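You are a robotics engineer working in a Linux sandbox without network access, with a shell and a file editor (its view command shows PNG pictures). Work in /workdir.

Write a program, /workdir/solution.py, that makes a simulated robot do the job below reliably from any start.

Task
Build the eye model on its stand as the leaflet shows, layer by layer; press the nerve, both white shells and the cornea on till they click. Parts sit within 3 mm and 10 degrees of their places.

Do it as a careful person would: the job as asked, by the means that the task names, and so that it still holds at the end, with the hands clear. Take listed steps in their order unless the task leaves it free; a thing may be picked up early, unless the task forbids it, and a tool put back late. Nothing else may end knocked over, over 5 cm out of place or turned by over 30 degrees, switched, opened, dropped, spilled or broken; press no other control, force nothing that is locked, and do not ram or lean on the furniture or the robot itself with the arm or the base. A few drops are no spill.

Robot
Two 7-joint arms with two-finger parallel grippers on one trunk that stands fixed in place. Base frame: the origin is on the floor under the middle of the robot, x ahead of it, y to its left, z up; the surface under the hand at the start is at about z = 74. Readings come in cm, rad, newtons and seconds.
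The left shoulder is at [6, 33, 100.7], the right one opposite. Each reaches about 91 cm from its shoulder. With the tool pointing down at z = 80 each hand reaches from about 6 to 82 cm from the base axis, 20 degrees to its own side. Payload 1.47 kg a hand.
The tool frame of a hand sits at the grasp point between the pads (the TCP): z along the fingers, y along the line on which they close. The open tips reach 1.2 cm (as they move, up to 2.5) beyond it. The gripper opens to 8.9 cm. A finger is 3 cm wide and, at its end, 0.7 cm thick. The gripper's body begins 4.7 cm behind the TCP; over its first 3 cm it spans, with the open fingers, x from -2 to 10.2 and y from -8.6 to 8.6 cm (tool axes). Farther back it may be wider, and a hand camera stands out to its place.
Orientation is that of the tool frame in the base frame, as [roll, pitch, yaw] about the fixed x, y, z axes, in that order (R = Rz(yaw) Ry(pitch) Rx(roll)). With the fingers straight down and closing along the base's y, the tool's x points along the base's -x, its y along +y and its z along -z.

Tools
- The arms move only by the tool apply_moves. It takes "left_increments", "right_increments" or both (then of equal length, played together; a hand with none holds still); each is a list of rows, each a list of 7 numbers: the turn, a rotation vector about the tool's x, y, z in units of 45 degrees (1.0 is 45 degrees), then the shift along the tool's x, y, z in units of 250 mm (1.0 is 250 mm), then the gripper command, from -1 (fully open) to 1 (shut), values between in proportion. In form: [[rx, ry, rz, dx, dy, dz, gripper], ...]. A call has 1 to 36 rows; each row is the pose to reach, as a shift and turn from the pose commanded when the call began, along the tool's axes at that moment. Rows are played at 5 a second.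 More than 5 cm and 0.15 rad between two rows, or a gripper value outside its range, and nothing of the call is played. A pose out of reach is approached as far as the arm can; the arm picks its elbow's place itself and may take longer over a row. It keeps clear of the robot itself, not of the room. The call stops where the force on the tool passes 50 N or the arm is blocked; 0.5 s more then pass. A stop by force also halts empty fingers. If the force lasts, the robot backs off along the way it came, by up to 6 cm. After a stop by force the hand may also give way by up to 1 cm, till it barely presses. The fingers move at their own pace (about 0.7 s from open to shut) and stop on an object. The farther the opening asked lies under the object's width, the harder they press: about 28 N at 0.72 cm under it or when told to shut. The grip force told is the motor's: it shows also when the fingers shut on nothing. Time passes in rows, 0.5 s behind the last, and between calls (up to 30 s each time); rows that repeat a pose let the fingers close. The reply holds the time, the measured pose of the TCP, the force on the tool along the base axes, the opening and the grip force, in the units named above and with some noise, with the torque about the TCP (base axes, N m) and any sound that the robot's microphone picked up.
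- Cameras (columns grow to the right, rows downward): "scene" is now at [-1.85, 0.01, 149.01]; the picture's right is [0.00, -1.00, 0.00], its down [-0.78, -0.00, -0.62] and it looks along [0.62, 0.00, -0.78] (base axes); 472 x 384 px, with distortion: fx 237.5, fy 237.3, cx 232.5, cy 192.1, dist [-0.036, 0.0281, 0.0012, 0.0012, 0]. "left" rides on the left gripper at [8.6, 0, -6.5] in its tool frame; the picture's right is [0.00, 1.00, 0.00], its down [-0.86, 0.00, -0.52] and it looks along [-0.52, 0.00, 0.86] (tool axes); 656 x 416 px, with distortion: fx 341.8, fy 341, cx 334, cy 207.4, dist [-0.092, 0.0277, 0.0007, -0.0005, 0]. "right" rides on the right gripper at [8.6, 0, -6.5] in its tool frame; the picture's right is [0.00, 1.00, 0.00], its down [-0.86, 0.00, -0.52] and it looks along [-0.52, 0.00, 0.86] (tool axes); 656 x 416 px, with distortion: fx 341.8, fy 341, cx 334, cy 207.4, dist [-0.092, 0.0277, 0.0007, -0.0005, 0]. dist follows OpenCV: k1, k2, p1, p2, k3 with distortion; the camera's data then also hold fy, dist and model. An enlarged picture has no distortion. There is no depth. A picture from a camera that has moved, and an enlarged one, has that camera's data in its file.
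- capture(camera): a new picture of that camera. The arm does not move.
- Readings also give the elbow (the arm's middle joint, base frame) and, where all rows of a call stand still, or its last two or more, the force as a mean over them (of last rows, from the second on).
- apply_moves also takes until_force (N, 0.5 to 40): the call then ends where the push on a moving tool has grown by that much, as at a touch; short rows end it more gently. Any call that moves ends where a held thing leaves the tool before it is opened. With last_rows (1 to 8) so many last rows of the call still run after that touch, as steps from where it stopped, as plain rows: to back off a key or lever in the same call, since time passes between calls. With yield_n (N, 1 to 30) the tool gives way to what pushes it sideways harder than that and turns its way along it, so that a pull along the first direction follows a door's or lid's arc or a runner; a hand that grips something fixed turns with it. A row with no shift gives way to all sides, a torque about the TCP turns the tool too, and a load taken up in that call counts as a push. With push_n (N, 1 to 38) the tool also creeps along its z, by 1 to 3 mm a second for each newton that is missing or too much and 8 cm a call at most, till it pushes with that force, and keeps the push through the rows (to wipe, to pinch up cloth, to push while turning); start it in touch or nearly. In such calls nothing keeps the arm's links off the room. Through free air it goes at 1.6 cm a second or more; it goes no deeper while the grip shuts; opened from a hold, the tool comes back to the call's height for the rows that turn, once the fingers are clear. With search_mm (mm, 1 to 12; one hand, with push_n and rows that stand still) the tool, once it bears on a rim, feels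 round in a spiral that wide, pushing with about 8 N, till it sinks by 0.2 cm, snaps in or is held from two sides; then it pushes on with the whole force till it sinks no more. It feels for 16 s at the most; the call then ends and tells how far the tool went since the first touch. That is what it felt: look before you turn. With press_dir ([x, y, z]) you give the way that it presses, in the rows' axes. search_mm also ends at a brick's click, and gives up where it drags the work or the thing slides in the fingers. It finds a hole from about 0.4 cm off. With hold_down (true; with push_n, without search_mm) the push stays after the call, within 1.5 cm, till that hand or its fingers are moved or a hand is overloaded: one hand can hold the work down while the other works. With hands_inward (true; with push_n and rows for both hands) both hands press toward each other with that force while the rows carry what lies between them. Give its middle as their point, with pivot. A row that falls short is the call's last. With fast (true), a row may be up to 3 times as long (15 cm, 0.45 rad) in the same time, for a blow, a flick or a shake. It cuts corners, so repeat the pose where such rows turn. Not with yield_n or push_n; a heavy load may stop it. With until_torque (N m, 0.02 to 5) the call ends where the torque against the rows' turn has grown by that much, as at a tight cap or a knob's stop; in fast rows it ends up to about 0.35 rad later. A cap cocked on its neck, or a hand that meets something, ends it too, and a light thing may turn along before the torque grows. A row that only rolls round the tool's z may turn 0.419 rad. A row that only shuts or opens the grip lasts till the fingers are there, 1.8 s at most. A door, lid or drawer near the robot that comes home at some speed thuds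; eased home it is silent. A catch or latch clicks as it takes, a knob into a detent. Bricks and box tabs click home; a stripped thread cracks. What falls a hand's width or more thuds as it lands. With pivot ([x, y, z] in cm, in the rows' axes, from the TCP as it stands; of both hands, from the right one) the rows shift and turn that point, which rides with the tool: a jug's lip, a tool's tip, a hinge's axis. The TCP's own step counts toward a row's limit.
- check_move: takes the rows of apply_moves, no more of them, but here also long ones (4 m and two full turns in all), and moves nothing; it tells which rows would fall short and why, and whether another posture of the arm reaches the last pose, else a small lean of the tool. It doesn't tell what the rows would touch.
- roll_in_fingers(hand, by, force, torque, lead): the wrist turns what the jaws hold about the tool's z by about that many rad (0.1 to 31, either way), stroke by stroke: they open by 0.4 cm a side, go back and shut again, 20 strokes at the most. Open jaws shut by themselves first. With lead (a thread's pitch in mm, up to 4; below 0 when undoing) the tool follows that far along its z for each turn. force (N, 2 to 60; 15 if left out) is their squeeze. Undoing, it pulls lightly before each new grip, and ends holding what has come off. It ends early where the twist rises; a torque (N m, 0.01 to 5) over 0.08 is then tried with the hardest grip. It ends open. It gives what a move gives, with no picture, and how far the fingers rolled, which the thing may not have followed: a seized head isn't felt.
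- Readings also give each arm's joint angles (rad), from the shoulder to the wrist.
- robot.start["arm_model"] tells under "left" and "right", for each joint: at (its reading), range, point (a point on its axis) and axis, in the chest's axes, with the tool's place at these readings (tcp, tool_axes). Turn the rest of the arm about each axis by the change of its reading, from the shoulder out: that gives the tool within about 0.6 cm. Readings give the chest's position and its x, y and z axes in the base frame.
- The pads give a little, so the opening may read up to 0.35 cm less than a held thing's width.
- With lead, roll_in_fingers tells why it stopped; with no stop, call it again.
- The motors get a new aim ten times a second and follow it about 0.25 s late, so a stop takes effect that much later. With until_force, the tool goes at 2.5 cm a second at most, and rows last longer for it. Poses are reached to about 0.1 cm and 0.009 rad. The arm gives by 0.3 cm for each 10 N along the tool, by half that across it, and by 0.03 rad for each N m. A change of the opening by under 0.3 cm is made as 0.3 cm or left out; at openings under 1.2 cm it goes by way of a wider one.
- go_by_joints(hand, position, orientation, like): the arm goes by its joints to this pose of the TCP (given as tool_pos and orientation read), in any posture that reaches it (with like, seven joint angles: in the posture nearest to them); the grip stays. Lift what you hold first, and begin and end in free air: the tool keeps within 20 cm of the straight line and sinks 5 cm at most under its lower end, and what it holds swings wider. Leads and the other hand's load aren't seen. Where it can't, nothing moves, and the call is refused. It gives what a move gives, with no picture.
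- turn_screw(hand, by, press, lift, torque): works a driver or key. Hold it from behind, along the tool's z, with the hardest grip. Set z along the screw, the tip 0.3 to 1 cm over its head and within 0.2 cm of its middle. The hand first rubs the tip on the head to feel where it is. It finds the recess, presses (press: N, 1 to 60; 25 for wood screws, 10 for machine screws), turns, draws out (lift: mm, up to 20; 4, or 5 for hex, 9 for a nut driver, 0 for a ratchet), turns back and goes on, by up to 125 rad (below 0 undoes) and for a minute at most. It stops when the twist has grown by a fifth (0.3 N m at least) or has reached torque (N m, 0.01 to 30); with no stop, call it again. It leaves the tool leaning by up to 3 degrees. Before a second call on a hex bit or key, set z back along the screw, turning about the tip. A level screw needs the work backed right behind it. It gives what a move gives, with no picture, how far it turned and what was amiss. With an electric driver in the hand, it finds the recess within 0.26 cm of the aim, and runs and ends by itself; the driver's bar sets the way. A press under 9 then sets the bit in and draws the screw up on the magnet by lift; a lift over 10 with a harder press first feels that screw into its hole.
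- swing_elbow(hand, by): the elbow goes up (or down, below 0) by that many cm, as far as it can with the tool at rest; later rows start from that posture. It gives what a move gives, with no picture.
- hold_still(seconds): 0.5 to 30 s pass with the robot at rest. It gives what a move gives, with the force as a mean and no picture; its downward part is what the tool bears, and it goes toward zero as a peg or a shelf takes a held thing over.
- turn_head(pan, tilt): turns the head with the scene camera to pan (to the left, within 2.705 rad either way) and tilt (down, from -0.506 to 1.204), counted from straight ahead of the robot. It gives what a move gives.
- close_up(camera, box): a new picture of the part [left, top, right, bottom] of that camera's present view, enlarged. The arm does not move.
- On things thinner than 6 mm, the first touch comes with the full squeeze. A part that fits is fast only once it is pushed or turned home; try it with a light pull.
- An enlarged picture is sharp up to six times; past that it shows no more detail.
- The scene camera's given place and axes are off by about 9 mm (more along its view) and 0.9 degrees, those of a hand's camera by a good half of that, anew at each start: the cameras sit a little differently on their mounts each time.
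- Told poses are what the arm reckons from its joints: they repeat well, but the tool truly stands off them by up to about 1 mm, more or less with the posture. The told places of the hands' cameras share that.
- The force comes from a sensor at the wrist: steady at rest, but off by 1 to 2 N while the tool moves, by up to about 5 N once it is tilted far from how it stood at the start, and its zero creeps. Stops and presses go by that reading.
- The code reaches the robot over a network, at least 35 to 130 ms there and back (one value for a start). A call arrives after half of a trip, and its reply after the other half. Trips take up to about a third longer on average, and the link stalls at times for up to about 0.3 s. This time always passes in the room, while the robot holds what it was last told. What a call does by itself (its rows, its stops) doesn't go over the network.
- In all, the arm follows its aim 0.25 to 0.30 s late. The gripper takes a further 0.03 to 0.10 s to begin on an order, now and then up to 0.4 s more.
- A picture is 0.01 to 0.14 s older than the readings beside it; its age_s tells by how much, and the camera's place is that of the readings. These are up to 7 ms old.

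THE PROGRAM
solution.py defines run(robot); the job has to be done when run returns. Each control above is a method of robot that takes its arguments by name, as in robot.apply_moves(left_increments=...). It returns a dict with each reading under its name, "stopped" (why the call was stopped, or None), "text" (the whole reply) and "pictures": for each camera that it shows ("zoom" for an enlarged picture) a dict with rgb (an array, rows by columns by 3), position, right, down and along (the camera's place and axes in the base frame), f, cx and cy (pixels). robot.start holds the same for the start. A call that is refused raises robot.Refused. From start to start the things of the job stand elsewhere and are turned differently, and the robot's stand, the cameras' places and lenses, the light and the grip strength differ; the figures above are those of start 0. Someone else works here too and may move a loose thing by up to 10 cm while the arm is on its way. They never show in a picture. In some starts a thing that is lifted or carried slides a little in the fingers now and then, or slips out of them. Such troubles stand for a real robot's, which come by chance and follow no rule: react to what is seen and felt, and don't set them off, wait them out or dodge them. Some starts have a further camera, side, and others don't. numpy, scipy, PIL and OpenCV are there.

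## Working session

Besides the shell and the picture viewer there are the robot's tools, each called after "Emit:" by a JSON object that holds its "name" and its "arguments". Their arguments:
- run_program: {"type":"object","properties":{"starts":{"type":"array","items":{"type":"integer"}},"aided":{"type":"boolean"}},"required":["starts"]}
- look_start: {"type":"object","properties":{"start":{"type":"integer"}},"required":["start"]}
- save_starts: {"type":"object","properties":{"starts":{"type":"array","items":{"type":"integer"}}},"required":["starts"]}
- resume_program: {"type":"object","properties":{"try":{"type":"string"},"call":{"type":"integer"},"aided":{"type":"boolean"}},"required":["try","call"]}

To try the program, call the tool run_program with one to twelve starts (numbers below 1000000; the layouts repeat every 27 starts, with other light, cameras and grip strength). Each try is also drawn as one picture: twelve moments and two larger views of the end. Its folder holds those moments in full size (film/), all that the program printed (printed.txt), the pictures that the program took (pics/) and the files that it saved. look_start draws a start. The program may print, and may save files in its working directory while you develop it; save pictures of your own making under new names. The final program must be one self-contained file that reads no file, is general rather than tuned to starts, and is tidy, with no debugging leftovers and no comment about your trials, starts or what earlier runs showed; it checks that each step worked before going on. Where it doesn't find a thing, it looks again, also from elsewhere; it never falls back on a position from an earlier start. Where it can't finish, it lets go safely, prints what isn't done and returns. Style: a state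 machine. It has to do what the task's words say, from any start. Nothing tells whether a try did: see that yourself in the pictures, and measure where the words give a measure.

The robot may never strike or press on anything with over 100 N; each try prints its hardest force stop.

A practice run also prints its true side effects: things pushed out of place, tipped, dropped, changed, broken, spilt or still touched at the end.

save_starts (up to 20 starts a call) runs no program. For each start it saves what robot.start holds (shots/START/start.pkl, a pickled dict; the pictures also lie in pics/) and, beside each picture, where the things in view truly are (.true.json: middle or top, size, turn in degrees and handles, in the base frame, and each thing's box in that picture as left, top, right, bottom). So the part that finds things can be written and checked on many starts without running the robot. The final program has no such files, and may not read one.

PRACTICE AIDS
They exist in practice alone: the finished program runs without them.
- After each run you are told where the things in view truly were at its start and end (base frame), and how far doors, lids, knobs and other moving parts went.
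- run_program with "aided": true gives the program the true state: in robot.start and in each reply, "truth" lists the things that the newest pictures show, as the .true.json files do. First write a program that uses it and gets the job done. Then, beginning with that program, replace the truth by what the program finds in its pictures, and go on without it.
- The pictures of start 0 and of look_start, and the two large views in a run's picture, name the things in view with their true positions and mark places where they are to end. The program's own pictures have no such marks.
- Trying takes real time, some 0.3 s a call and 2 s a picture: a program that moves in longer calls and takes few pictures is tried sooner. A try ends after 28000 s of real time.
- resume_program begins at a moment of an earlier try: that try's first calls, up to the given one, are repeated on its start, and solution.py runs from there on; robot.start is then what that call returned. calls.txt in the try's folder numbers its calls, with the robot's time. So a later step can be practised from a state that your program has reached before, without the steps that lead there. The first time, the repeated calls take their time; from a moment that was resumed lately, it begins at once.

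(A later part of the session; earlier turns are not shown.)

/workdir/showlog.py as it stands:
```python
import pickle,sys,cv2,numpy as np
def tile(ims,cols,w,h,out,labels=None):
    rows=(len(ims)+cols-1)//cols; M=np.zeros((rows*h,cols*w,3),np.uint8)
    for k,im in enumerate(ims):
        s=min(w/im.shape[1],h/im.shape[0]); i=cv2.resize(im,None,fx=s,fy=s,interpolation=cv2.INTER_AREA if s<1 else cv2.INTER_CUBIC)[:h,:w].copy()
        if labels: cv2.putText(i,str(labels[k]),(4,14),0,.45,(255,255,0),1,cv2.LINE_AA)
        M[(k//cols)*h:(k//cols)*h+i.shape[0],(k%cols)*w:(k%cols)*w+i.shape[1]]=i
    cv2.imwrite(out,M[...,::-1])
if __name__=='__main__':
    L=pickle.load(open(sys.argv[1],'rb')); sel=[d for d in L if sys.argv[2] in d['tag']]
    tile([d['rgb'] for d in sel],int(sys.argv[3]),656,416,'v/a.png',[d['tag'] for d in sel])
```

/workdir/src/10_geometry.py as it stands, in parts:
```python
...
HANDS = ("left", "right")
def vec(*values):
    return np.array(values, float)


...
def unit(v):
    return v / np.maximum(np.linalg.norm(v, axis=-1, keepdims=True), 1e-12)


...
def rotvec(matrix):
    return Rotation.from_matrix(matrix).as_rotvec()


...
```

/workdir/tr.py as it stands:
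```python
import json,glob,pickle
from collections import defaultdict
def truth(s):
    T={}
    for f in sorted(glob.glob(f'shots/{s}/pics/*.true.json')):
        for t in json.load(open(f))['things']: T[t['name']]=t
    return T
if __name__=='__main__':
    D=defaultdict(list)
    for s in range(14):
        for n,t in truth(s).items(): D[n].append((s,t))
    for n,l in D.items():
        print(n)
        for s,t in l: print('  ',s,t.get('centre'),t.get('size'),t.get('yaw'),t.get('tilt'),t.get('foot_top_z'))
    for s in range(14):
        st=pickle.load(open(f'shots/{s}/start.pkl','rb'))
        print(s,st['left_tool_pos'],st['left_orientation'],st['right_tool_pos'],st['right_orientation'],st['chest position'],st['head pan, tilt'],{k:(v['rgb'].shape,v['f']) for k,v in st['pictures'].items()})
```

View /workdir/start0/pics/000_scene.png

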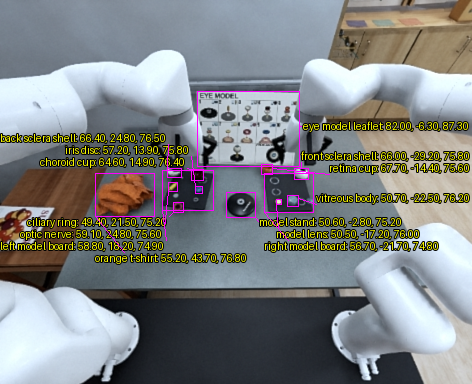

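```bash
cd /workdir; ls runs runs/*/ v; python -c "
import pickle
from showlog import tile
L=pickle.load(open('runs/004_start8/log.pkl','rb'))
print([d['tag'] for d in L])
sel=[d for d in L if 'side' in d['tag']]
tile([d['rgb'] for d in sel],4,400,255,'v/a.png',[d['tag'] for d in sel])
sel=[d for d in L if 'top' in d['tag']]
tile([d['rgb'] for d in sel],4,400,255,'v/b.png',[d['tag'] for d in sel])
"; python tr.py | head -170 | cut -c1-110
```

```text
runs:
002_start0
003_start0
004_start6
004_start8

runs/002_start0/:
calls.txt
film
film.png
pics
printed.txt
solution.py

runs/003_start0/:
calls.txt
film
film.png
log.pkl
pics
printed.txt
solution.py

runs/004_start6/:
calls.txt
film
film.png
log.pkl
pics
printed.txt
solution.py

runs/004_start8/:
calls.txt
film
film.png
log.pkl
pics
printed.txt
solution.py

v:
a.png
b.png
side.png
top.png
['cal0', 'cal0', 'cal1', 'fingerL', 'fingerR', 'cal1', 'fingerL', 'fingerR', 'cal2', 'cal2', 'cal3', 'cal3', 'ciliary ring top', 'model lens top', 'optic nerve top', 'vitreous body top', 'iris disc top', 'retina cup top', 'choroid cup top', 'front sclera shell top', 'back sclera shell top', 'cornea top', 'ciliary ring side', 'model lens side', 'optic nerve side', 'vitreous body side', 'iris disc side', 'retina cup side', 'choroid cup side', 'front sclera shell side', 'back sclera shell side', 'cornea side', 'stand side', 'collar side', 'stand top', 'collar top']
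model stand
   0 [50.6, -2.8, 75.2] [11.2, 11.2, 2.4] -33.0 0 [74.0, 76.4]
   1 [64.7, -2.7, 75.2] [11.2, 11.2, 2.4] -2.0 0 [74.0, 76.4]
   2 [48.7, 11.5, 75.2] [11.2, 11.2, 2.4] 87.0 0 [74.0, 76.4]
   3 [60.4, -2.2, 75.2] [11.2, 11.2, 2.4] 73.0 0 [74.0, 76.4]
   4 [55.1, -8.5, 75.2] [11.2, 11.2, 2.4] -91.0 0 [74.0, 76.4]
   5 [47.9, 7.0, 75.2] [11.2, 11.2, 2.4] 177.0 0 [74.0, 76.4]
   6 [61.1, -9.2, 75.2] [11.2, 11.2, 2.4] -17.0 0 [74.0, 76.4]
   7 [66.7, -6.9, 75.2] [11.2, 11.2, 2.4] -108.0 0 [74.0, 76.4]
   8 [58.2, -7.4, 75.2] [11.2, 11.2, 2.4] -30.0 0 [74.0, 76.4]
   9 [63.0, 6.8, 75.2] [11.2, 11.2, 2.4] -110.0 0 [74.0, 76.4]
   10 [51.8, 8.0, 75.2] [11.2, 11.2, 2.4] -110.0 0 [74.0, 76.4]
   11 [56.2, 2.2, 75.2] [11.2, 11.2, 2.4] -89.0 0 [74.0, 76.4]
   12 [48.3, 13.3, 75.2] [11.2, 11.2, 2.4] -8.0 0 [74.0, 76.4]
   13 [62.1, 2.9, 75.2] [11.2, 11.2, 2.4] -75.0 0 [74.0, 76.4]
choroid cup
   0 [64.6, 14.9, 76.4] [5.2, 5.2, 2.7] 61.0 10 [74.5, 78.2]
   1 [69.6, 8.6, 76.2] [5.2, 5.2, 2.7] -36.0 0 [74.8, 77.5]
   2 [65.8, 23.6, 76.2] [5.2, 5.2, 2.7] 81.0 0 [74.8, 77.5]
   3 [75.3, 16.2, 76.2] [5.2, 5.2, 2.7] 103.0 0 [74.8, 77.5]
   4 [55.8, 4.4, 76.2] [5.2, 5.2, 2.7] 19.0 0 [74.8, 77.5]
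   5 [66.3, 16.9, 75.8] [5.2, 5.2, 2.7] -11.0 27 [72.8, 78.7]
   6 [71.0, 6.9, 76.2] [5.2, 5.2, 2.7] -98.0 3 [74.7, 77.7]
   7 [71.7, 6.8, 76.2] [5.2, 5.2, 2.7] -90.0 0 [74.8, 77.5]
   8 [66.1, 10.2, 76.2] [5.2, 5.2, 2.7] -82.0 0 [74.8, 77.5]
   9 [70.5, 19.4, 76.2] [5.2, 5.2, 2.7] -30.0 0 [74.8, 77.5]
   10 [64.9, 19.4, 76.2] [5.2, 5.2, 2.7] -174.0 0 [74.8, 77.5]
   11 [62.8, 13.0, 76.2] [5.2, 5.2, 2.7] 26.0 0 [74.8, 77.5]
   12 [59.6, 27.1, 76.2] [5.2, 5.2, 2.7] -89.0 0 [74.8, 77.5]
   13 [76.9, 16.2, 76.2] [5.2, 5.2, 2.7] 6.0 0 [74.8, 77.5]
retina cup
   0 [67.7, -14.4, 75.6] [4.6, 4.6, 2.7] 78.0 16 [73.5, 77.7]
   1 [69.2, -17.7, 76.2] [4.6, 4.6, 2.7] -95.0 0 [74.8, 77.5]
   2 [67.2, -1.2, 75.7] [4.6, 4.6, 2.7] -164.0 38 [73.0, 78.5]
   3 [63.3, -28.8, 76.2] [4.6, 4.6, 2.7] 29.0 0 [74.8, 77.5]
   4 [67.2, -21.8, 76.2] [4.6, 4.6, 2.7] -90.0 0 [74.8, 77.5]
   5 [65.1, -11.0, 76.2] [4.6, 4.6, 2.7] 46.0 0 [74.8, 77.5]
   6 [68.1, -24.7, 76.2] [4.6, 4.6, 2.7] -102.0 0 [74.8, 77.5]
   7 [75.2, -21.8, 76.2] [4.6, 4.6, 2.7] 134.0 4 [74.7, 77.8]
   8 [66.6, -24.9, 76.2] [4.6, 4.6, 2.7] -93.0 0 [74.8, 77.5]
   9 [72.2, -9.4, 75.7] [4.6, 4.6, 2.7] -64.0 32 [72.9, 78.5]
   10 [48.0, -20.3, 76.2] [4.6, 4.6, 2.7] -105.0 0 [74.8, 77.5]
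   11 [56.7, -18.9, 76.2] [4.6, 4.6, 2.7] -87.0 0 [74.8, 77.5]
   12 [63.9, 1.1, 76.2] [4.6, 4.6, 2.7] -112.0 0 [74.8, 77.5]
   13 [75.5, -12.1, 76.2] [4.6, 4.6, 2.7] -33.0 3 [74.7, 77.8]
vitreous body
   0 [50.7, -22.5, 76.2] [3.8, 3.8, 2.7] -14.0 0 [74.8, 77.5]
   1 [63.2, -17.1, 76.2] [3.8, 3.8, 2.7] -95.0 0 [74.8, 77.5]
   2 [56.2, -2.2, 76.2] [3.8, 3.8, 2.7] -90.0 0 [74.8, 77.5]
   3 [67.3, -17.1, 76.2] [3.8, 3.8, 2.7] -90.0 0 [74.8, 77.5]
   4 [60.5, -19.3, 76.3] [3.8, 3.8, 2.7] 62.0 8 [74.5, 78.0]
   5 [54.6, -2.8, 76.2] [3.8, 3.8, 2.7] 15.0 0 [74.8, 77.5]
   6 [62.2, -23.5, 76.2] [3.8, 3.8, 2.7] -102.0 0 [74.8, 77.5]
   7 [67.0, -26.2, 76.2] [3.8, 3.8, 2.7] 11.0 0 [74.8, 77.5]
   8 [60.7, -24.6, 76.2] [3.8, 3.8, 2.7] -93.0 0 [74.8, 77.5]
   9 [60.9, -9.4, 76.3] [3.8, 3.8, 2.7] -116.0 13 [74.5, 78.2]
   10 [66.1, -9.0, 76.2] [3.8, 3.8, 2.7] -8.0 0 [74.8, 77.5]
   11 [55.3, -11.7, 76.2] [3.8, 3.8, 2.7] -87.0 0 [74.8, 77.5]
   12 [55.1, -2.9, 76.2] [3.8, 3.8, 2.7] -87.0 0 [74.8, 77.5]
   13 [66.8, -13.0, 76.2] [3.8, 3.8, 2.7] -74.0 0 [74.8, 77.5]
model lens
   0 [50.5, -17.2, 76.0] [2.1, 2.1, 0.9] -90.0 0 [75.6, 76.5]
   1 [57.5, -16.6, 76.0] [2.1, 2.1, 0.9] -95.0 0 [75.6, 76.5]
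   2 [50.5, -2.2, 76.0] [2.1, 2.1, 0.9] -90.0 0 [75.6, 76.5]
   3 [61.6, -17.1, 76.0] [2.1, 2.1, 0.9] -90.0 0 [75.6, 76.5]
   4 [55.5, -21.9, 76.0] [2.1, 2.1, 0.9] -90.0 0 [75.6, 76.5]
   5 [49.8, -6.3, 76.0] [2.1, 2.1, 0.9] -89.0 0 [75.6, 76.5]
   6 [56.6, -22.3, 76.0] [2.1, 2.1, 0.9] -102.0 0 [75.6, 76.5]
   7 [60.5, -22.2, 76.0] [2.1, 2.1, 0.9] -90.0 0 [75.6, 76.5]
   8 [55.0, -24.3, 76.0] [2.1, 2.1, 0.9] -93.0 0 [75.6, 76.5]
   9 [55.5, -6.8, 76.0] [2.1, 2.1, 0.9] -94.0 0 [75.6, 76.5]
   10 [51.5, -7.8, 76.0] [2.1, 2.1, 0.9] -100.0 0 [75.6, 76.5]
   11 [49.6, -12.0, 76.0] [2.1, 2.1, 0.9] -87.0 0 [75.6, 76.5]
   12 [49.4, -3.2, 76.0] [2.1, 2.1, 0.9] -87.0 0 [75.6, 76.5]
   13 [61.3, -14.6, 76.0] [2.1, 2.1, 0.9] -74.0 0 [75.6, 76.5]
ciliary ring
   0 [49.4, 21.5, 75.2] [3.5, 3.5, 0.9] -62.0 26 [73.7, 76.6]
   1 [54.0, 10.2, 75.3] [3.5, 3.5, 0.9] -163.0 0 [74.8, 75.7]
   2 [49.5, 33.4, 75.3] [3.5, 3.5, 0.9] 125.0 0 [74.8, 75.7]
   3 [68.0, 21.5, 75.3] [3.5, 3.5, 0.9] 67.0 0 [74.8, 75.7]
   4 [63.7, 17.9, 75.3] [3.5, 3.5, 0.9] 66.0 0 [74.8, 75.7]
   5 [53.5, 27.9, 75.3] [3.5, 3.5, 0.9] 144.0 0 [74.8, 75.7]
   6 [54.0, 16.9, 75.1] [3.5, 3.5, 0.9] 153.0 23 [73.8, 76.4]
   7 [56.7, 16.0, 75.1] [3.5, 3.5, 0.9] -114.0 23 [73.8, 76.4]
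   8 [52.1, 17.5, 75.3] [3.5, 3.5, 0.9] 6.0 0 [74.8, 75.7]
   9 [55.8, 31.1, 75.3] [3.5, 3.5, 0.9] -180.0 0 [74.8, 75.7]
   10 [48.7, 34.6, 75.3] [3.5, 3.5, 0.9] -167.0 0 [74.8, 75.7]
   11 [49.2, 27.0, 75.3] [3.5, 3.5, 0.9] -176.0 0 [74.8, 75.7]
   12 [47.0, 40.2, 75.2] [3.5, 3.5, 0.9] -93.0 25 [74.0, 76.4]
   13 [66.9, 28.3, 75.3] [3.5, 3.5, 0.9] 54.0 0 [74.8, 75.7]
iris disc
   0 [57.2, 13.9, 75.8] [2.8, 2.7, 0.4] -98.0 0 [75.6, 76.0]
   1 [62.0, 11.5, 75.8] [2.8, 2.7, 0.4] -85.0 0 [75.6, 76.0]
   2 [57.6, 25.8, 75.8] [2.8, 2.7, 0.4] -81.0 0 [75.6, 76.0]
   3 [66.3, 13.2, 75.8] [2.8, 2.7, 0.4] -93.0 0 [75.6, 76.0]
   4 [62.9, 6.3, 75.8] [2.8, 2.7, 0.4] -97.0 0 [75.6, 76.0]
   5 [55.7, 21.8, 75.8] [2.8, 2.7, 0.4] -90.0 0 [75.6, 76.0]
   6 [61.9, 8.6, 75.8] [2.8, 2.7, 0.4] -98.0 0 [75.6, 76.0]
   7 [65.7, 6.8, 75.8] [2.8, 2.7, 0.4] -90.0 0 [75.6, 76.0]
   8 [60.2, 9.4, 75.8] [2.8, 2.7, 0.4] -82.0 0 [75.6, 76.0]
   9 [62.0, 21.9, 75.8] [2.8, 2.7, 0.4] -90.0 0 [75.6, 76.0]
   10 [55.0, 22.9, 75.8] [2.8, 2.7, 0.4] -88.0 0 [75.6, 76.0]
   11 [55.7, 17.2, 75.8] [2.8, 2.7, 0.4] -95.0 0 [75.6, 76.0]
   12 [53.6, 27.0, 75.8] [2.8, 2.7, 0.4] -89.0 0 [75.6, 76.0]
   13 [67.2, 16.6, 75.8] [2.8, 2.7, 0.4] -87.0 0 [75.6, 76.0]
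optic nerve
   0 [59.1, 24.8, 75.6] [1.6, 1.6, 4.6] -126.0 90 [74.7, 76.5]
   1 [44.5, 19.5, 74.8] [1.6, 1.6, 4.6] 20.0 90 [73.7, 75.9]
   2 [55.6, 29.5, 75.6] [1.6, 1.6, 4.6] 169.0 90 [74.8, 76.4]
   3 [59.2, 16.5, 75.6] [1.6, 1.6, 4.6] 25.0 90 [74.8, 76.4]
   4 [58.6, 11.2, 75.6] [1.6, 1.6, 4.6] 47.0 90 [74.8, 76.4]
   5 [61.6, 21.7, 75.6] [1.6, 1.6, 4.6] -110.0 90 [74.5, 76.6]
   6 [65.5, 0.5, 74.8] [1.6, 1.6, 4.6] 89.0 90 [73.8, 75.7]
   7 [64.5, 18.5, 75.6] [1.6, 1.6, 4.6] -59.0 90 [74.7, 76.5]
   8 [59.5, 13.6, 75.6] [1.6, 1.6, 4.6] 2.0 90 [74.8, 76.4]
   9 [61.4, 27.2, 75.6] [1.6, 1.6, 4.6] -86.0 90 [74.8, 76.4]
   10 [54.6, 27.9, 75.6] [1.6, 1.6, 4.6] -72.0 90 [74.7, 76.5]
   11 [63.4, 26.4, 75.6] [1.6, 1.6, 4.6] 140.0 90 [74.8, 76.4]
   12 [51.3, 30.8, 75.6] [1.6, 1.6, 4.6] -160.0 90 [74.8, 76.4]
   13 [60.0, 29.9, 75.4] [1.6, 1.6, 4.6] 104.0 114 [73.7, 77.0]
back sclera shell
   0 [66.4, 24.8, 76.5] [5.9, 5.9, 3.4] -161.0 0 [74.8, 78.2]
   1 [64.9, 22.1, 76.5] [5.9, 5.9, 3.4] -70.0 0 [74.8, 78.2]
   2 [59.8, 37.5, 76.5] [5.9, 5.9, 3.4] 171.0 0 [74.8, 78.2]
   3 [76.6, 25.3, 76.5] [5.9, 5.9, 3.4] 72.0 0 [74.8, 78.2]
   4 [69.7, 2.8, 76.5] [5.9, 5.9, 3.4] -51.0 0 [74.8, 78.2]
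   5 [65.6, 30.2, 76.5] [5.9, 5.9, 3.4] -142.0 0 [74.8, 78.2]
   6 [51.5, 9.3, 75.8] [5.9, 5.9, 3.4] 67.0 48 [71.8, 79.8]
   7 [77.6, 18.9, 75.8] [5.9, 5.9, 3.4] -98.0 48 [71.8, 79.8]
   8 [68.3, 18.6, 76.5] [5.9, 5.9, 3.4] -55.0 0 [74.8, 78.2]
   9 [70.2, 34.8, 76.5] [5.9, 5.9, 3.4] 37.0 0 [74.8, 78.2]
   10 [66.7, 30.0, 75.8] [5.9, 5.9, 3.4] 68.0 50 [71.6, 80.1]
   11 [56.6, 25.2, 76.5] [5.9, 5.9, 3.4] 44.0 0 [74.8, 78.2]
   12 [62.4, 37.3, 76.5] [5.9, 5.9, 3.4] 65.0 0 [74.8, 78.2]
   13 [59.0, 17.8, 76.5] [5.9, 5.9, 3.4] -154.0 0 [74.8, 78.2]
front sclera shell
   0 [66.0, -29.2, 75.8] [5.9, 5.9, 2.6] 106.0 11 [73.8, 77.9]
   1 [63.6, -26.8, 76.1] [5.9, 5.9, 2.6] -175.0 0 [74.8, 77.4]
   2 [60.2, -15.5, 76.1] [5.9, 5.9, 2.6] 92.0 16 [74.0, 78.2]
   3 [72.0, -28.9, 76.1] [5.9, 5.9, 2.6] -170.0 0 [74.8, 77.4]
   4 [69.1, -35.1, 75.9] [5.9, 5.9, 2.6] -148.0 12 [73.8, 78.0]
   5 [48.9, -13.7, 76.3] [5.9, 5.9, 2.6] 78.0 3 [74.7, 77.8]
   6 [64.2, -33.2, 76.1] [5.9, 5.9, 2.6] -147.0 0 [74.8, 77.4]
   7 [76.4, -33.4, 75.9] [5.9, 5.9, 2.6] 84.0 11 [73.8, 77.9]
   8 [69.7, -34.9, 76.1] [5.9, 5.9, 2.6] -155.0 0 [74.8, 77.4]
   9 [65.6, -16.3, 76.1] [5.9, 5.9, 2.6] -94.0 0 [74.8, 77.4]
   10 [56.5, -16.4, 76.1] [5.9, 5.9, 2.6] 22.0 0 [74.8, 77.4]
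   11 [65.3, -23.1, 75.9] [5.9, 5.9, 2.6] -19.0 12 [73.8, 77.9]
   12 [64.7, -8.4, 76.1] [5.9, 5.9, 2.6] 118.0 0 [74.8, 77.4]
   13 [73.3, -24.4, 76.1] [5.9, 5.9, 2.6] 104.0 0 [74.8, 77.4]
cornea
   0 [51.3, -29.7, 75.5] [2.9, 2.9, 1.4] 165.0 0 [74.8, 76.1]
   1 [54.9, -29.3, 75.5] [2.9, 2.9, 1.4] 145.0 0 [74.8, 76.2]
   2 [53.5, -8.4, 75.5] [2.9, 2.9, 1.4] 40.0 0 [74.8, 76.1]
   3 [65.2, -22.1, 75.5] [2.9, 2.9, 1.4] -101.0 0 [74.8, 76.1]
   4 [54.7, -32.2, 75.7] [2.9, 2.9, 1.4] -166.0 9 [74.7, 76.6]
   5 [48.3, -2.7, 75.5] [2.9, 2.9, 1.4] -164.0 0 [74.8, 76.1]
   6 [53.8, -27.8, 75.5] [2.9, 2.9, 1.4] -96.0 0 [74.8, 76.1]
   7 [57.3, -33.9, 75.5] [2.9, 2.9, 1.4] -64.0 0 [74.8, 76.2]
   8 [57.3, -35.2, 75.5] [2.9, 2.9, 1.4] 12.0 0 [74.8, 76.1]
   9 [53.1, -18.6, 75.5] [2.9, 2.9, 1.4] 146.0 0 [74.8, 76.1]
   10 [49.1, -11.7, 75.5] [2.9, 2.9, 1.4] 3.0 0 [74.8, 76.1]
   11 [46.3, -22.8, 75.2] [2.9, 2.9, 1.4] -126.0 35 [73.5, 76.9]
   12 [50.2, -10.9, 75.7] [2.9, 2.9, 1.4] -51.0 0 [75.0, 76.4]
   13 [69.4, -19.4, 75.5] [2.9, 2.9, 1.4] -168.0 0 [74.8, 76.1]
right model board
   0 [56.7, -21.7, 74.8] [17.0, 19.0, 1.6] -90.0 0 [74.0, 75.6]
   1 [63.3, -21.7, 74.8] [17.0, 19.0, 1.6] -95.0 0 [74.0, 75.6]
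   2 [56.7, -6.7, 74.8] [17.0, 19.0, 1.6] -90.0 0 [74.0, 75.6]
   3 [67.8, -21.6, 74.8] [17.0, 19.0, 1.6] -90.0 0 [74.0, 75.6]Traceback (most recent call last):
  File "/workdir/tr.py", line 17, in <module>
    print(s,st['left_tool_pos'],st['left_orientation'],st['right_tool_pos'],st['right_orientation'],st['chest position'],st['head pan, tilt'],{k:(v['rgb'].shape,v['f']) for k,v in st['pictures'].items()})
                                                                                                                         ~~^^^^^^^^^^^^^^^^^^
KeyError: 'head pan, tilt'
```

View /workdir/v/a.png

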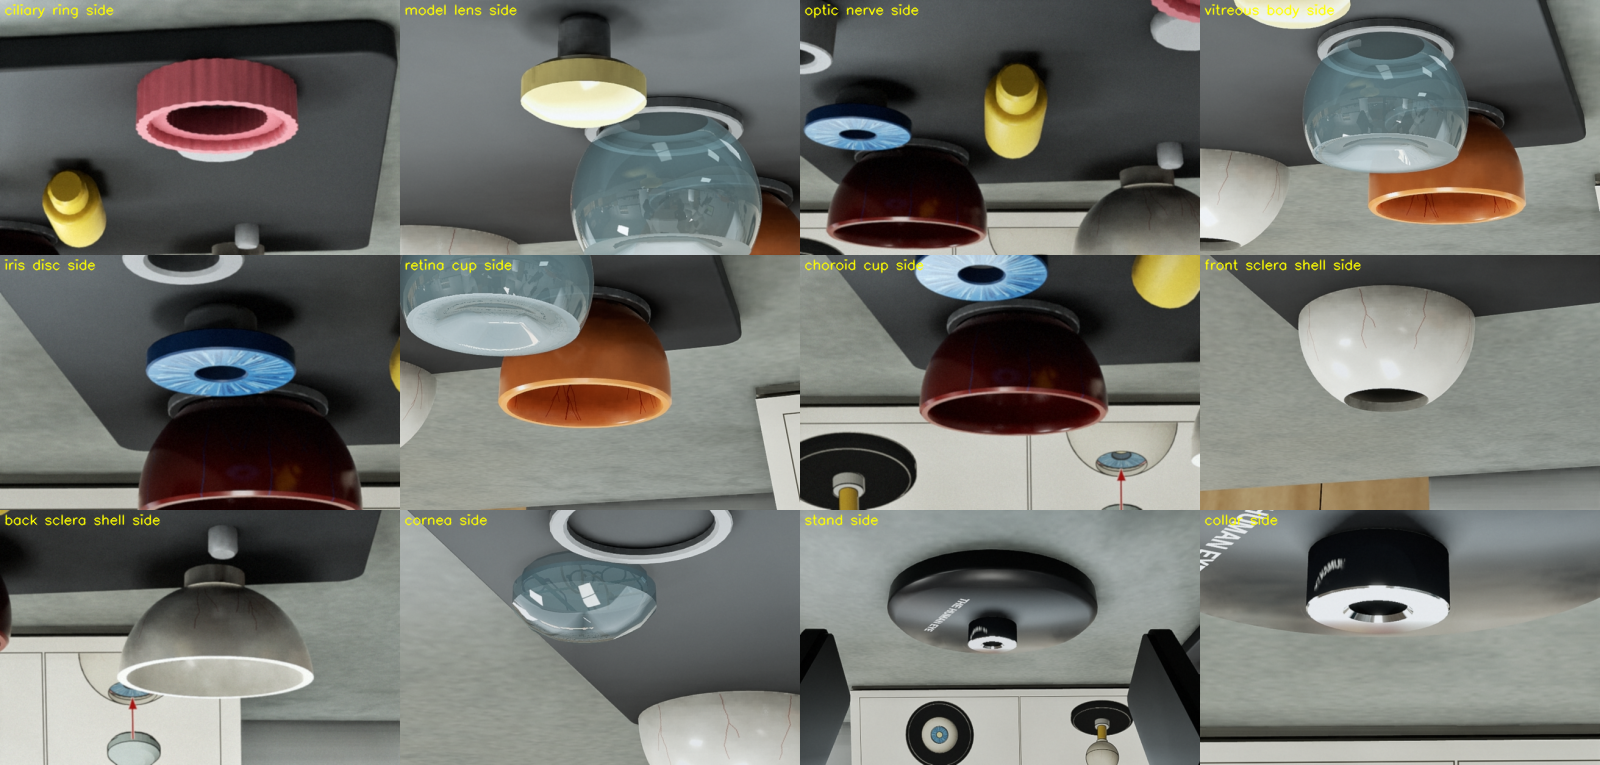

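View /workdir/v/b.png

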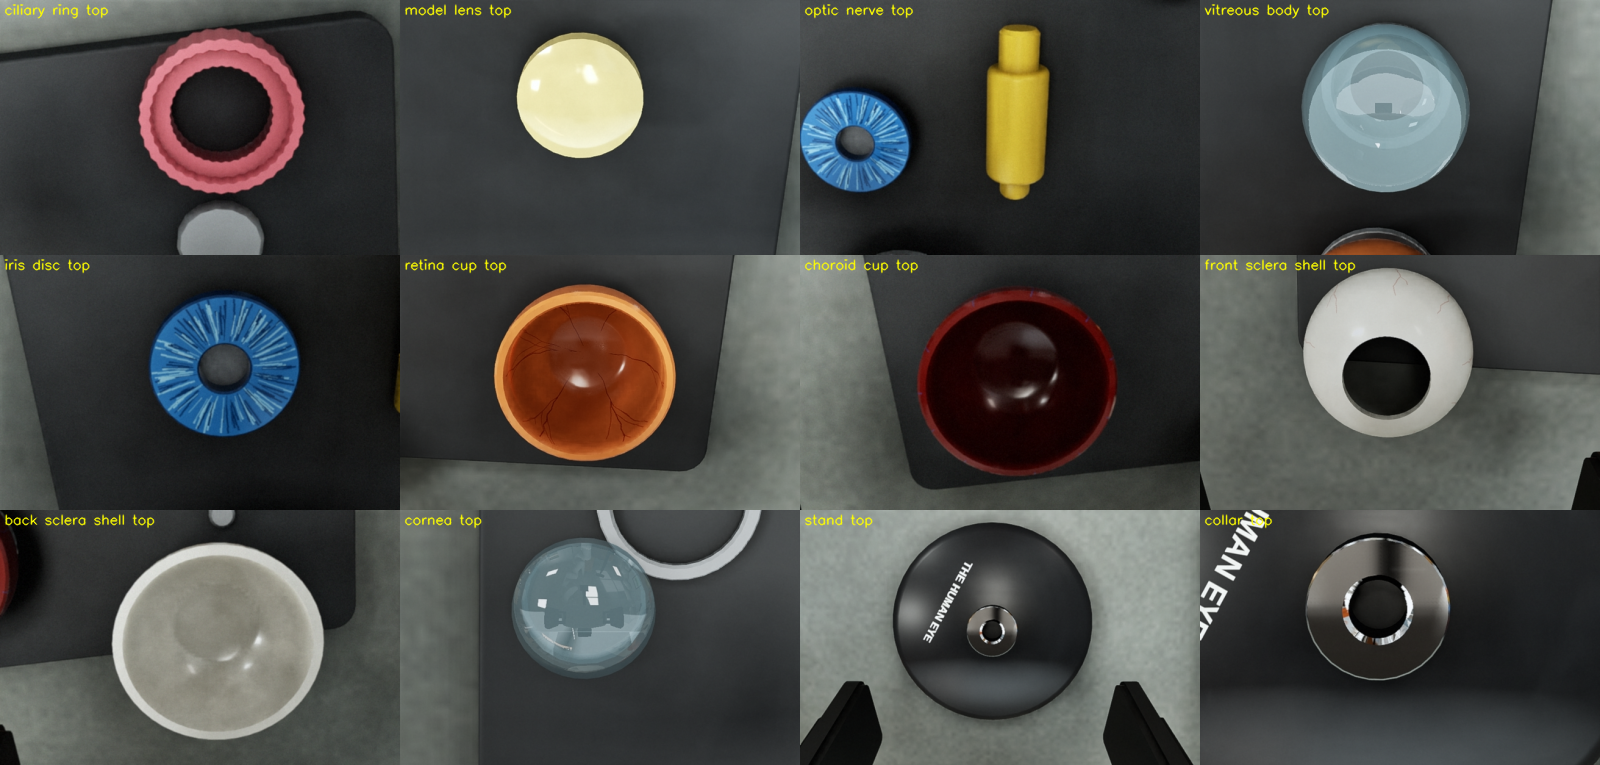

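```bash
cd /workdir; grep -v '^cap' runs/004_start8/printed.txt | cut -c1-170 | head -24; cat > t1.py <<'E'
from dev0 import *
CAM=vec(8.6,0,-6.5); CR=np.column_stack([Y,unit(vec(-.8564,0,-.5163)),unit(vec(-.5163,0,.8564))])
for s in range(14):
    st=pickle.load(open(f'shots/{s}/start.pkl','rb'))
    o=[]
    for h in HANDS:
        d=st['pictures'][h]; R=Rotation.from_euler('xyz',st[h+'_orientation']).as_matrix(); C=np.column_stack([d['right'],d['down'],d['along']])
        o+=[R.T@(d['position']-vec(*st[h+'_tool_pos']))-CAM, np.degrees(rotvec(R.T@C@CR.T))]
    print(s,*[np.round(x,2) for x in o],st['left_joint angles'],st['right_joint angles'])
st=pickle.load(open('shots/0/start.pkl','rb')); print(st['arm_model']); print({k:v for k,v in st['pictures']['left'].items() if k!='rgb'}); print(st.keys())
E
python t1.py; cat ba.py
```

```text
left dt 7.1 t 1.9 err [ 0.02  0.08 -0.04] [-0.03 -0.    0.09] None [0.691, 0.19, -0.417, 1.955, 0.091, 1.014, -2.908]
right dt 7.1 t 1.9 err [-0.06 -0.01 -0.06] [-0.03  0.   -0.03] None [2.0, -0.419, -1.794, 2.014, -0.466, 1.079, -2.723]
left dt 6.8 t 3.9 err [ 0.   -0.04  0.03] [ 0.19 -0.13 -0.06] None [0.323, 0.991, -0.307, 0.641, 0.316, 1.963, -2.99]
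right dt 6.8 t 3.9 err [-0.06  0.   -0.04] [ 0.13  0.1  -0.03] None [2.831, -1.016, -2.225, 0.822, -0.599, 1.967, -2.803]
left dt 6.6 t 6.2 err [-0.04  0.01  0.  ] [ 0.12 -0.17  0.19] None [0.675, 0.452, -0.525, 1.651, 0.387, 1.22, -2.327]
right dt 6.6 t 6.2 err [-0.07  0.06 -0.04] [ 0.04 -0.   -0.19] None [2.384, -0.571, -2.147, 1.709, -0.347, 1.223, -2.033]
left dt 6.2 t 8.3 err [-0.03 -0.03  0.03] [0.21 0.   0.02] None [0.688, 0.424, -0.457, 1.864, 0.229, 0.906, -3.019]
right dt 6.2 t 8.3 err [-0.05 -0.02 -0.04] [0.09 0.   0.03] None [2.288, -0.616, -2.075, 1.909, -0.641, 1.005, -2.639]
left dt 3.2 t 9.6 err [-0.06  0.06 -0.03] [ 0.2  -0.09  0.06] None [0.661, 0.464, -0.407, 1.901, 0.265, 0.997, -3.028]
right dt 3.2 t 9.6 err [-0.08  0.04 -0.05] [-0.2  -0.09 -0.06] None [2.461, -0.744, -2.126, 1.81, -0.632, 1.166, -2.555]
left dt 3.8 t 10.9 err [-0.    0.03 -0.04] [ 0.2  -0.03  0.06] None [0.586, 0.719, -0.36, 1.473, 0.304, 1.173, -2.997]
right dt 3.8 t 10.9 err [-0.06 -0.01 -0.06] [-0.02  0.03 -0.09] None [2.616, -0.871, -2.215, 1.52, -0.648, 1.281, -2.618]
left dt 3.9 t 12.3 err [-0.02 -0.02 -0.08] [ 0.2  -0.09  0.06] None [0.602, 0.787, -0.326, 1.344, 0.302, 1.223, -2.923]
right dt 3.9 t 12.3 err [-0.05 -0.03  0.  ] [-0.02  0.03 -0.09] None [2.789, -1.049, -2.265, 1.131, -0.691, 1.435, -2.698]
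left dt 6.3 t 14.5 err [-0.02 -0.01 -0.04] [ 0.2  -0.09  0.06] None [0.485, 1.044, -0.332, 0.874, 0.333, 1.433, -2.929]
right dt 6.3 t 14.5 err [-0.04  0.06 -0.02] [-0.09  0.03 -0.08] None [2.768, -1.152, -2.311, 0.869, -0.721, 1.531, -2.904]
left dt 8.1 t 16.8 err [-0.01 -0.02  0.01] [-0.02 -0.03  0.03] None [0.358, 1.031, -0.323, 0.88, 0.305, 1.44, -3.049]
right dt 8.1 t 16.8 err [-0.03  0.02  0.03] [-0.02  0.03 -0.09] None [2.295, -0.82, -2.115, 1.723, -0.712, 1.232, -2.724]
left dt 8.3 t 19.4 err [-0.1   0.   -0.02] [-0.03 -0.14 -0.22] None [0.831, -0.113, -0.527, 2.691, -1.382, 0.206, -1.525]
right dt 8.3 t 19.4 err [ 0.01 -0.04  0.04] [0.11 0.06 0.07] None [2.114, 0.243, -1.799, 2.676, -0.689, 0.145, -1.772]
left dt 6.6 t 21.1 err [-0.02  0.   -0.  ] [ 0.08 -0.14 -0.16] None [0.813, 0.026, -0.52, 2.627, -1.665, 0.134, -1.216]
right dt 6.6 t 21.1 err [-0.02  0.01  0.04] [0.2  0.03 0.13] None [1.737, 0.325, -1.431, 2.67, -0.73, 0.024, -1.688]
left dt 4.2 t 22.4 err [ 0.    0.02 -0.05] [ 0.08 -0.14 -0.05] None [0.771, 0.243, -0.445, 2.405, -1.274, 0.08, -1.525]
right dt 4.2 t 22.4 err [-0.01 -0.03  0.02] [0.11 0.06 0.07] None [1.271, 0.346, -1.023, 2.501, -0.642, 0.047, -1.817]
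0 [-0.06 -0.03  0.03] [-0.01 -0.02 -0.02] [ 0.17 -0.06  0.04] [-0.06 -0.05  0.05] [0.714, -0.145, -0.209, 2.002, -0.031, 1.281, -2.627] [-1.234, 0.518, 1.745, 1.993, -0.531, 1.29, -2.442]
1 [ 0.1  -0.05  0.01] [ 0.06 -0.05 -0.11] [0.13 0.09 0.06] [ 0.08 -0.01 -0.05] [0.681, -0.26, -0.253, 2.197, -0.068, 1.197, -2.683] [1.41, -0.471, -1.21, 2.1, -0.464, 1.255, -2.745]
2 [ 0.01 -0.08  0.05] [ 0.06 -0.15  0.  ] [0.12 0.08 0.03] [-0.02 -0.14 -0.1 ] [1.545, -0.782, -0.826, 2.061, -0.546, 1.656, -2.306] [0.476, 0.009, 0.099, 1.995, -0.002, 1.136, -2.566]
3 [ 0.13 -0.    0.01] [ 0.03 -0.09 -0.01] [-0.02  0.08  0.03] [-0.03 -0.06 -0.03] [-0.485, 0.129, -0.206, 1.632, 0.028, 1.382, 2.447] [1.424, -0.48, -0.871, 2.171, -0.375, 1.314, -2.431]
4 [0.02 0.07 0.02] [-0.01 -0.1   0.07] [-0.06 -0.11  0.03] [-0.01 -0.05 -0.07] [0.476, -0.105, 0.038, 1.955, 0.003, 1.29, -2.628] [1.358, -0.616, -0.77, 2.096, -0.414, 1.52, -2.431]
5 [0.06 0.11 0.05] [-0.03 -0.08  0.07] [-0.06 -0.04  0.06] [-0.06 -0.07  0.05] [1.012, -0.38, -0.531, 2.044, -0.19, 1.431, -2.602] [0.525, -0.094, -0.005, 2.004, 0.0, 1.23, -2.621]
6 [0.04 0.1  0.01] [-0.05  0.01 -0.02] [-0.08 -0.06  0.04] [-0.    0.04  0.01] [0.501, -0.073, 0.037, 1.909, 0.003, 1.304, -2.604] [1.342, -0.668, -0.744, 2.091, -0.435, 1.576, -2.428]
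7 [-0.    0.07  0.05] [ 0.03 -0.07  0.07] [ 0.04 -0.09  0.02] [-0.08 -0.11  0.08] [0.836, -0.194, -0.337, 1.981, -0.065, 1.342, -2.623] [1.189, -0.578, -0.923, 2.197, -0.463, 1.346, -2.677]
8 [-0.02 -0.05  0.04] [-0.07  0.02  0.02] [ 0.24 -0.01  0.09] [-0.06  0.06  0.02] [0.813, -0.192, -0.318, 1.991, -0.061, 1.333, -2.625] [1.353, -0.637, -0.787, 2.164, -0.44, 1.47, -2.419]
9 [0.05 0.08 0.04] [-0.03  0.04  0.1 ] [-0.06 -0.04  0.02] [0.01 0.01 0.11] [0.621, -0.487, -0.293, 2.241, -0.138, 1.372, -2.754] [1.035, -0.452, -0.377, 2.101, -0.161, 1.461, -2.431]
10 [-0.05 -0.03  0.07] [-0.03 -0.1  -0.16] [ 0.09 -0.05  0.02] [-0.02 -0.11 -0.15] [1.33, -0.447, -1.082, 2.096, -0.408, 1.29, -2.731] [0.749, -0.143, -0.237, 1.951, -0.035, 1.328, -2.618]
11 [0.03 0.1  0.03] [ 0.03 -0.06 -0.11] [-0.1  -0.02  0.02] [-0.02 -0.04 -0.13] [0.668, -0.321, -0.251, 2.033, -0.08, 1.421, -2.7] [1.398, -0.548, -0.85, 2.196, -0.414, 1.347, -2.419]
12 [-0.07 -0.06  0.2 ] [ 0.02  0.02 -0.05] [ 0.17 -0.03  0.02] [ 0.07 -0.05 -0.11] [-1.028, -0.188, 0.778, 1.944, 0.138, 1.335, 2.85] [0.579, -0.093, -0.07, 2.098, -0.007, 1.134, -2.628]
13 [0.07 0.   0.02] [-0.03  0.03  0.07] [-0.03  0.05  0.04] [-0.08 -0.01  0.06] [0.696, -0.197, -0.229, 2.103, -0.045, 1.229, -2.649] [-0.925, -0.265, 0.141, 2.133, 0.04, 1.272, 2.347]
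{'left': {'at': [0.71349, -0.14504, -0.20944, 2.00154, -0.03124, 1.2816, -2.62672], 'range': [[-3.05433, 3.05433], [-2.02458, 2.05949], [-3.05433, 3.05433], [-0.05236, 3.15905], [-3.05433, 3.05433], [-1.65806, 3.10669], [-3.05433, 3.05433]], 'point': [[6.0, 33.0, 0.0], [6.0, 33.0, 0.0], [2.8, 35.77, 28.99], [7.36, 33.27, 29.73], [37.97, 16.22, 27.41], [37.97, 16.22, 27.41], [44.58, 12.48, 17.71]], 'axis': [[0.0, 0.0, -1.0], [0.6545, 0.7561, 0.0], [0.1092, -0.0946, -0.9895], [0.4846, 0.8742, -0.03], [-0.8342, 0.4722, 0.2848], [0.4926, 0.8703, -0.0001], [-0.0003, 0.0003, 1.0]], 'slides': [False, False, False, False, False, False, False], 'tcp': [44.59, 12.47, 2.73], 'tool_axes': [[-1.0, 0.0001, -0.0003], [0.0001, 1.0, -0.0003], [0.0003, -0.0003, -1.0]]}, 'right': {'at': [-1.23325, 0.51749, 1.74446, 1.99299, -0.53023, 1.28893, -2.44189], 'range': [[-3.05433, 3.05433], [-2.02458, 2.05949], [-3.05433, 3.05433], [-0.05236, 3.15905], [-3.05433, 3.05433], [-1.65806, 3.10669], [-3.05433, 3.05433]], 'point': [[6.0, -33.0, 0.0], [6.0, -33.0, 0.0], [10.8, -46.68, 25.46], [15.42, -44.22, 25.91], [44.55, -24.86, 22.8], [44.55, -24.86, 22.8], [50.36, -19.96, 13.1]], 'axis': [[0.0, 0.0, 1.0], [0.9435, 0.3312, 0.0], [0.1639, -0.4668, 0.869], [-0.4466, 0.7504, 0.4873], [0.7352, 0.6182, -0.2781], [-0.6431, 0.7657, 0.0018], [-0.0011, 0.0014, -1.0]], 'slides': [False, False, False, False, False, False, False], 'tcp': [50.35, -19.94, -1.88], 'tool_axes': [[-1.0, 0.0011, 0.0011], [0.0012, 1.0, 0.0014], [-0.0011, 0.0014, -1.0]]}}
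{'position': array([ 36.04,  12.46, 109.89]), 'right': array([0.   , 1.   , 0.001]), 'down': array([ 0.856, -0.001,  0.516]), 'along': array([ 0.516,  0.001, -0.856]), 'f': 341.8, 'cx': 334.0, 'cy': 207.4, 'fy': 341.0, 'dist': array([-0.092,  0.028,  0.001, -0.001,  0.   ]), 'model': 'radial', 'age_s': 0.072}
dict_keys(['stopped', 'text', 'time', 'left_tool_pos', 'left_orientation', 'left_ft_force', 'left_torque', 'left_opening', 'left_finger_force', 'left_joint angles', 'left_elbow', 'right_tool_pos', 'right_orientation', 'right_ft_force', 'right_torque', 'right_opening', 'right_finger_force', 'right_joint angles', 'right_elbow', 'chest position', 'chest axes', 'head pan, tilt', 'pictures', 'arm_model'])
from dev0 import *
import sys
from tr import truth
def run(logf,s,verbose=True):
    L=pickle.load(open(logf,'rb')); T=truth(s)
    B={NAMES[n]:tbody(t) for n,t in T.items() if n in NAMES and t['tilt'] in (0,90)}
    if s==6: del B['nerve']
    else: B['nerve'].axis=unit(vec(1,.03,0))
    M={'left':np.zeros(6),'right':np.zeros(6)}
    views=[]
    for d in L:
        if 'finger' in d['tag']: continue
        v=V(d); v.hand=d['hand']; v.tag=d['tag']; v.off=np.zeros(3); v.key=tuple(d['read'][v.hand+'_tool_pos'])
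        if 'cal' in d['tag']: v.names=[n for n in B if (n in('iris','ring','choroid','nerve','back shell'))==(v.hand=='left') and n not in('stand','cornea','vitreous')]
        else:
            n=' '.join(d['tag'].split()[:-1]); n={'stand':'stand','collar':'stand'}.get(n) or NAMES[n]; v.names=[n] if n in B else []
        if v.names: views.append(v)
    names=list(B); keys=sorted({v.key for v in views}); n=12+6*len(names)+3*len(keys); OFF=np.zeros((len(keys),3))
    B0={k:Body(k,b.centre,b.axis) for k,b in B.items()}
    for it,reach in enumerate([.9,.9,.7,.6,.5,.4,.3,.3,.2,.2,.15,.12,.1,.1,.1,.1]):
        H=np.zeros((n,n)); g=np.zeros(n); res=[]
        for v in views:
            ki=keys.index(v.key); v.set(M[v.hand],OFF[ki]); v.res={}
            for nm in v.names:
                b=B[nm]; P,Tn=b.edges(v.eye,.12); N,off,w=v.match(P,Tn,max(reach,.25 if 'cal' in v.tag else 0))
                v.res[nm]=(P,N,off,w,b)
                sg=max(reach/4,.02); w=w/(1+(off/sg)**2)/sg**2*(.2 if 'cal' in v.tag else 1)
                J=np.zeros((len(P),n)); i=12+6*names.index(nm); J[:,i:i+3]=N; J[:,i+3:i+6]=np.cross(P-b.centre,N)
                j=0 if v.hand=='left' else 6; J[:,j:j+3]=-N@v.R0; J[:,j+3:j+6]=-np.cross(P-v.eye,N)@v.R0
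                j=12+6*len(names)+3*ki; J[:,j:j+3]=-N
                H+=J.T@(J*w[:,None]); g+=J.T@(w*off); res.append(np.abs(off[w>0]))
        pr=np.zeros(n); cur=np.zeros(n); pr[:12]=[.5]*3+[.01]*3+[.5]*3+[.01]*3; cur[:12]=np.r_[M['left'],M['right']]
        for k,nm in enumerate(names):
            i=12+6*k; pr[i:i+6]=([.002]*3+[.0001]*3) if reach>.25 else [.05,.05,.05]+[.02 if nm=='nerve' else .001]*3
            cur[i:i+3]=B[nm].centre-B0[nm].centre; cur[i+3:i+6]=np.cross(B0[nm].axis,B[nm].axis)
        pr[12+6*len(names):]=.001 if reach>.15 else .004; cur[12+6*len(names):]=OFF.ravel()
        x=np.linalg.solve(H+np.diag(1/pr**2),g-cur/pr**2)
        M['left']+=x[:6]; M['right']+=x[6:12]; OFF+=x[12+6*len(names):].reshape(-1,3)
        for k,nm in enumerate(names):
            i=12+6*k; B[nm]=Body(nm,B[nm].centre+x[i:i+3],rotation(x[i+3:i+6])@B[nm].axis)
    print('median res',np.median(np.concatenate(res)))
    for h in M: print(h,M[h][:3],np.degrees(M[h][3:]))
    for nm in names: print(nm,B[nm].centre,B[nm].centre-B0[nm].centre,'low %.2f'%B[nm].lowest())
    print('off',np.abs(OFF).max(0),OFF.std(0))
    return views,B,M
if __name__=='__main__':
    views,B,M=run('runs/004_start8/log.pkl',8)
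    for t in ('top','side'):
        vs=[v for v in views if t in v.tag]; tile([draw(v,[B[n] for n in v.names]) for v in vs],3,656,416,f'v/{t}.png',[v.tag for v in vs])
```

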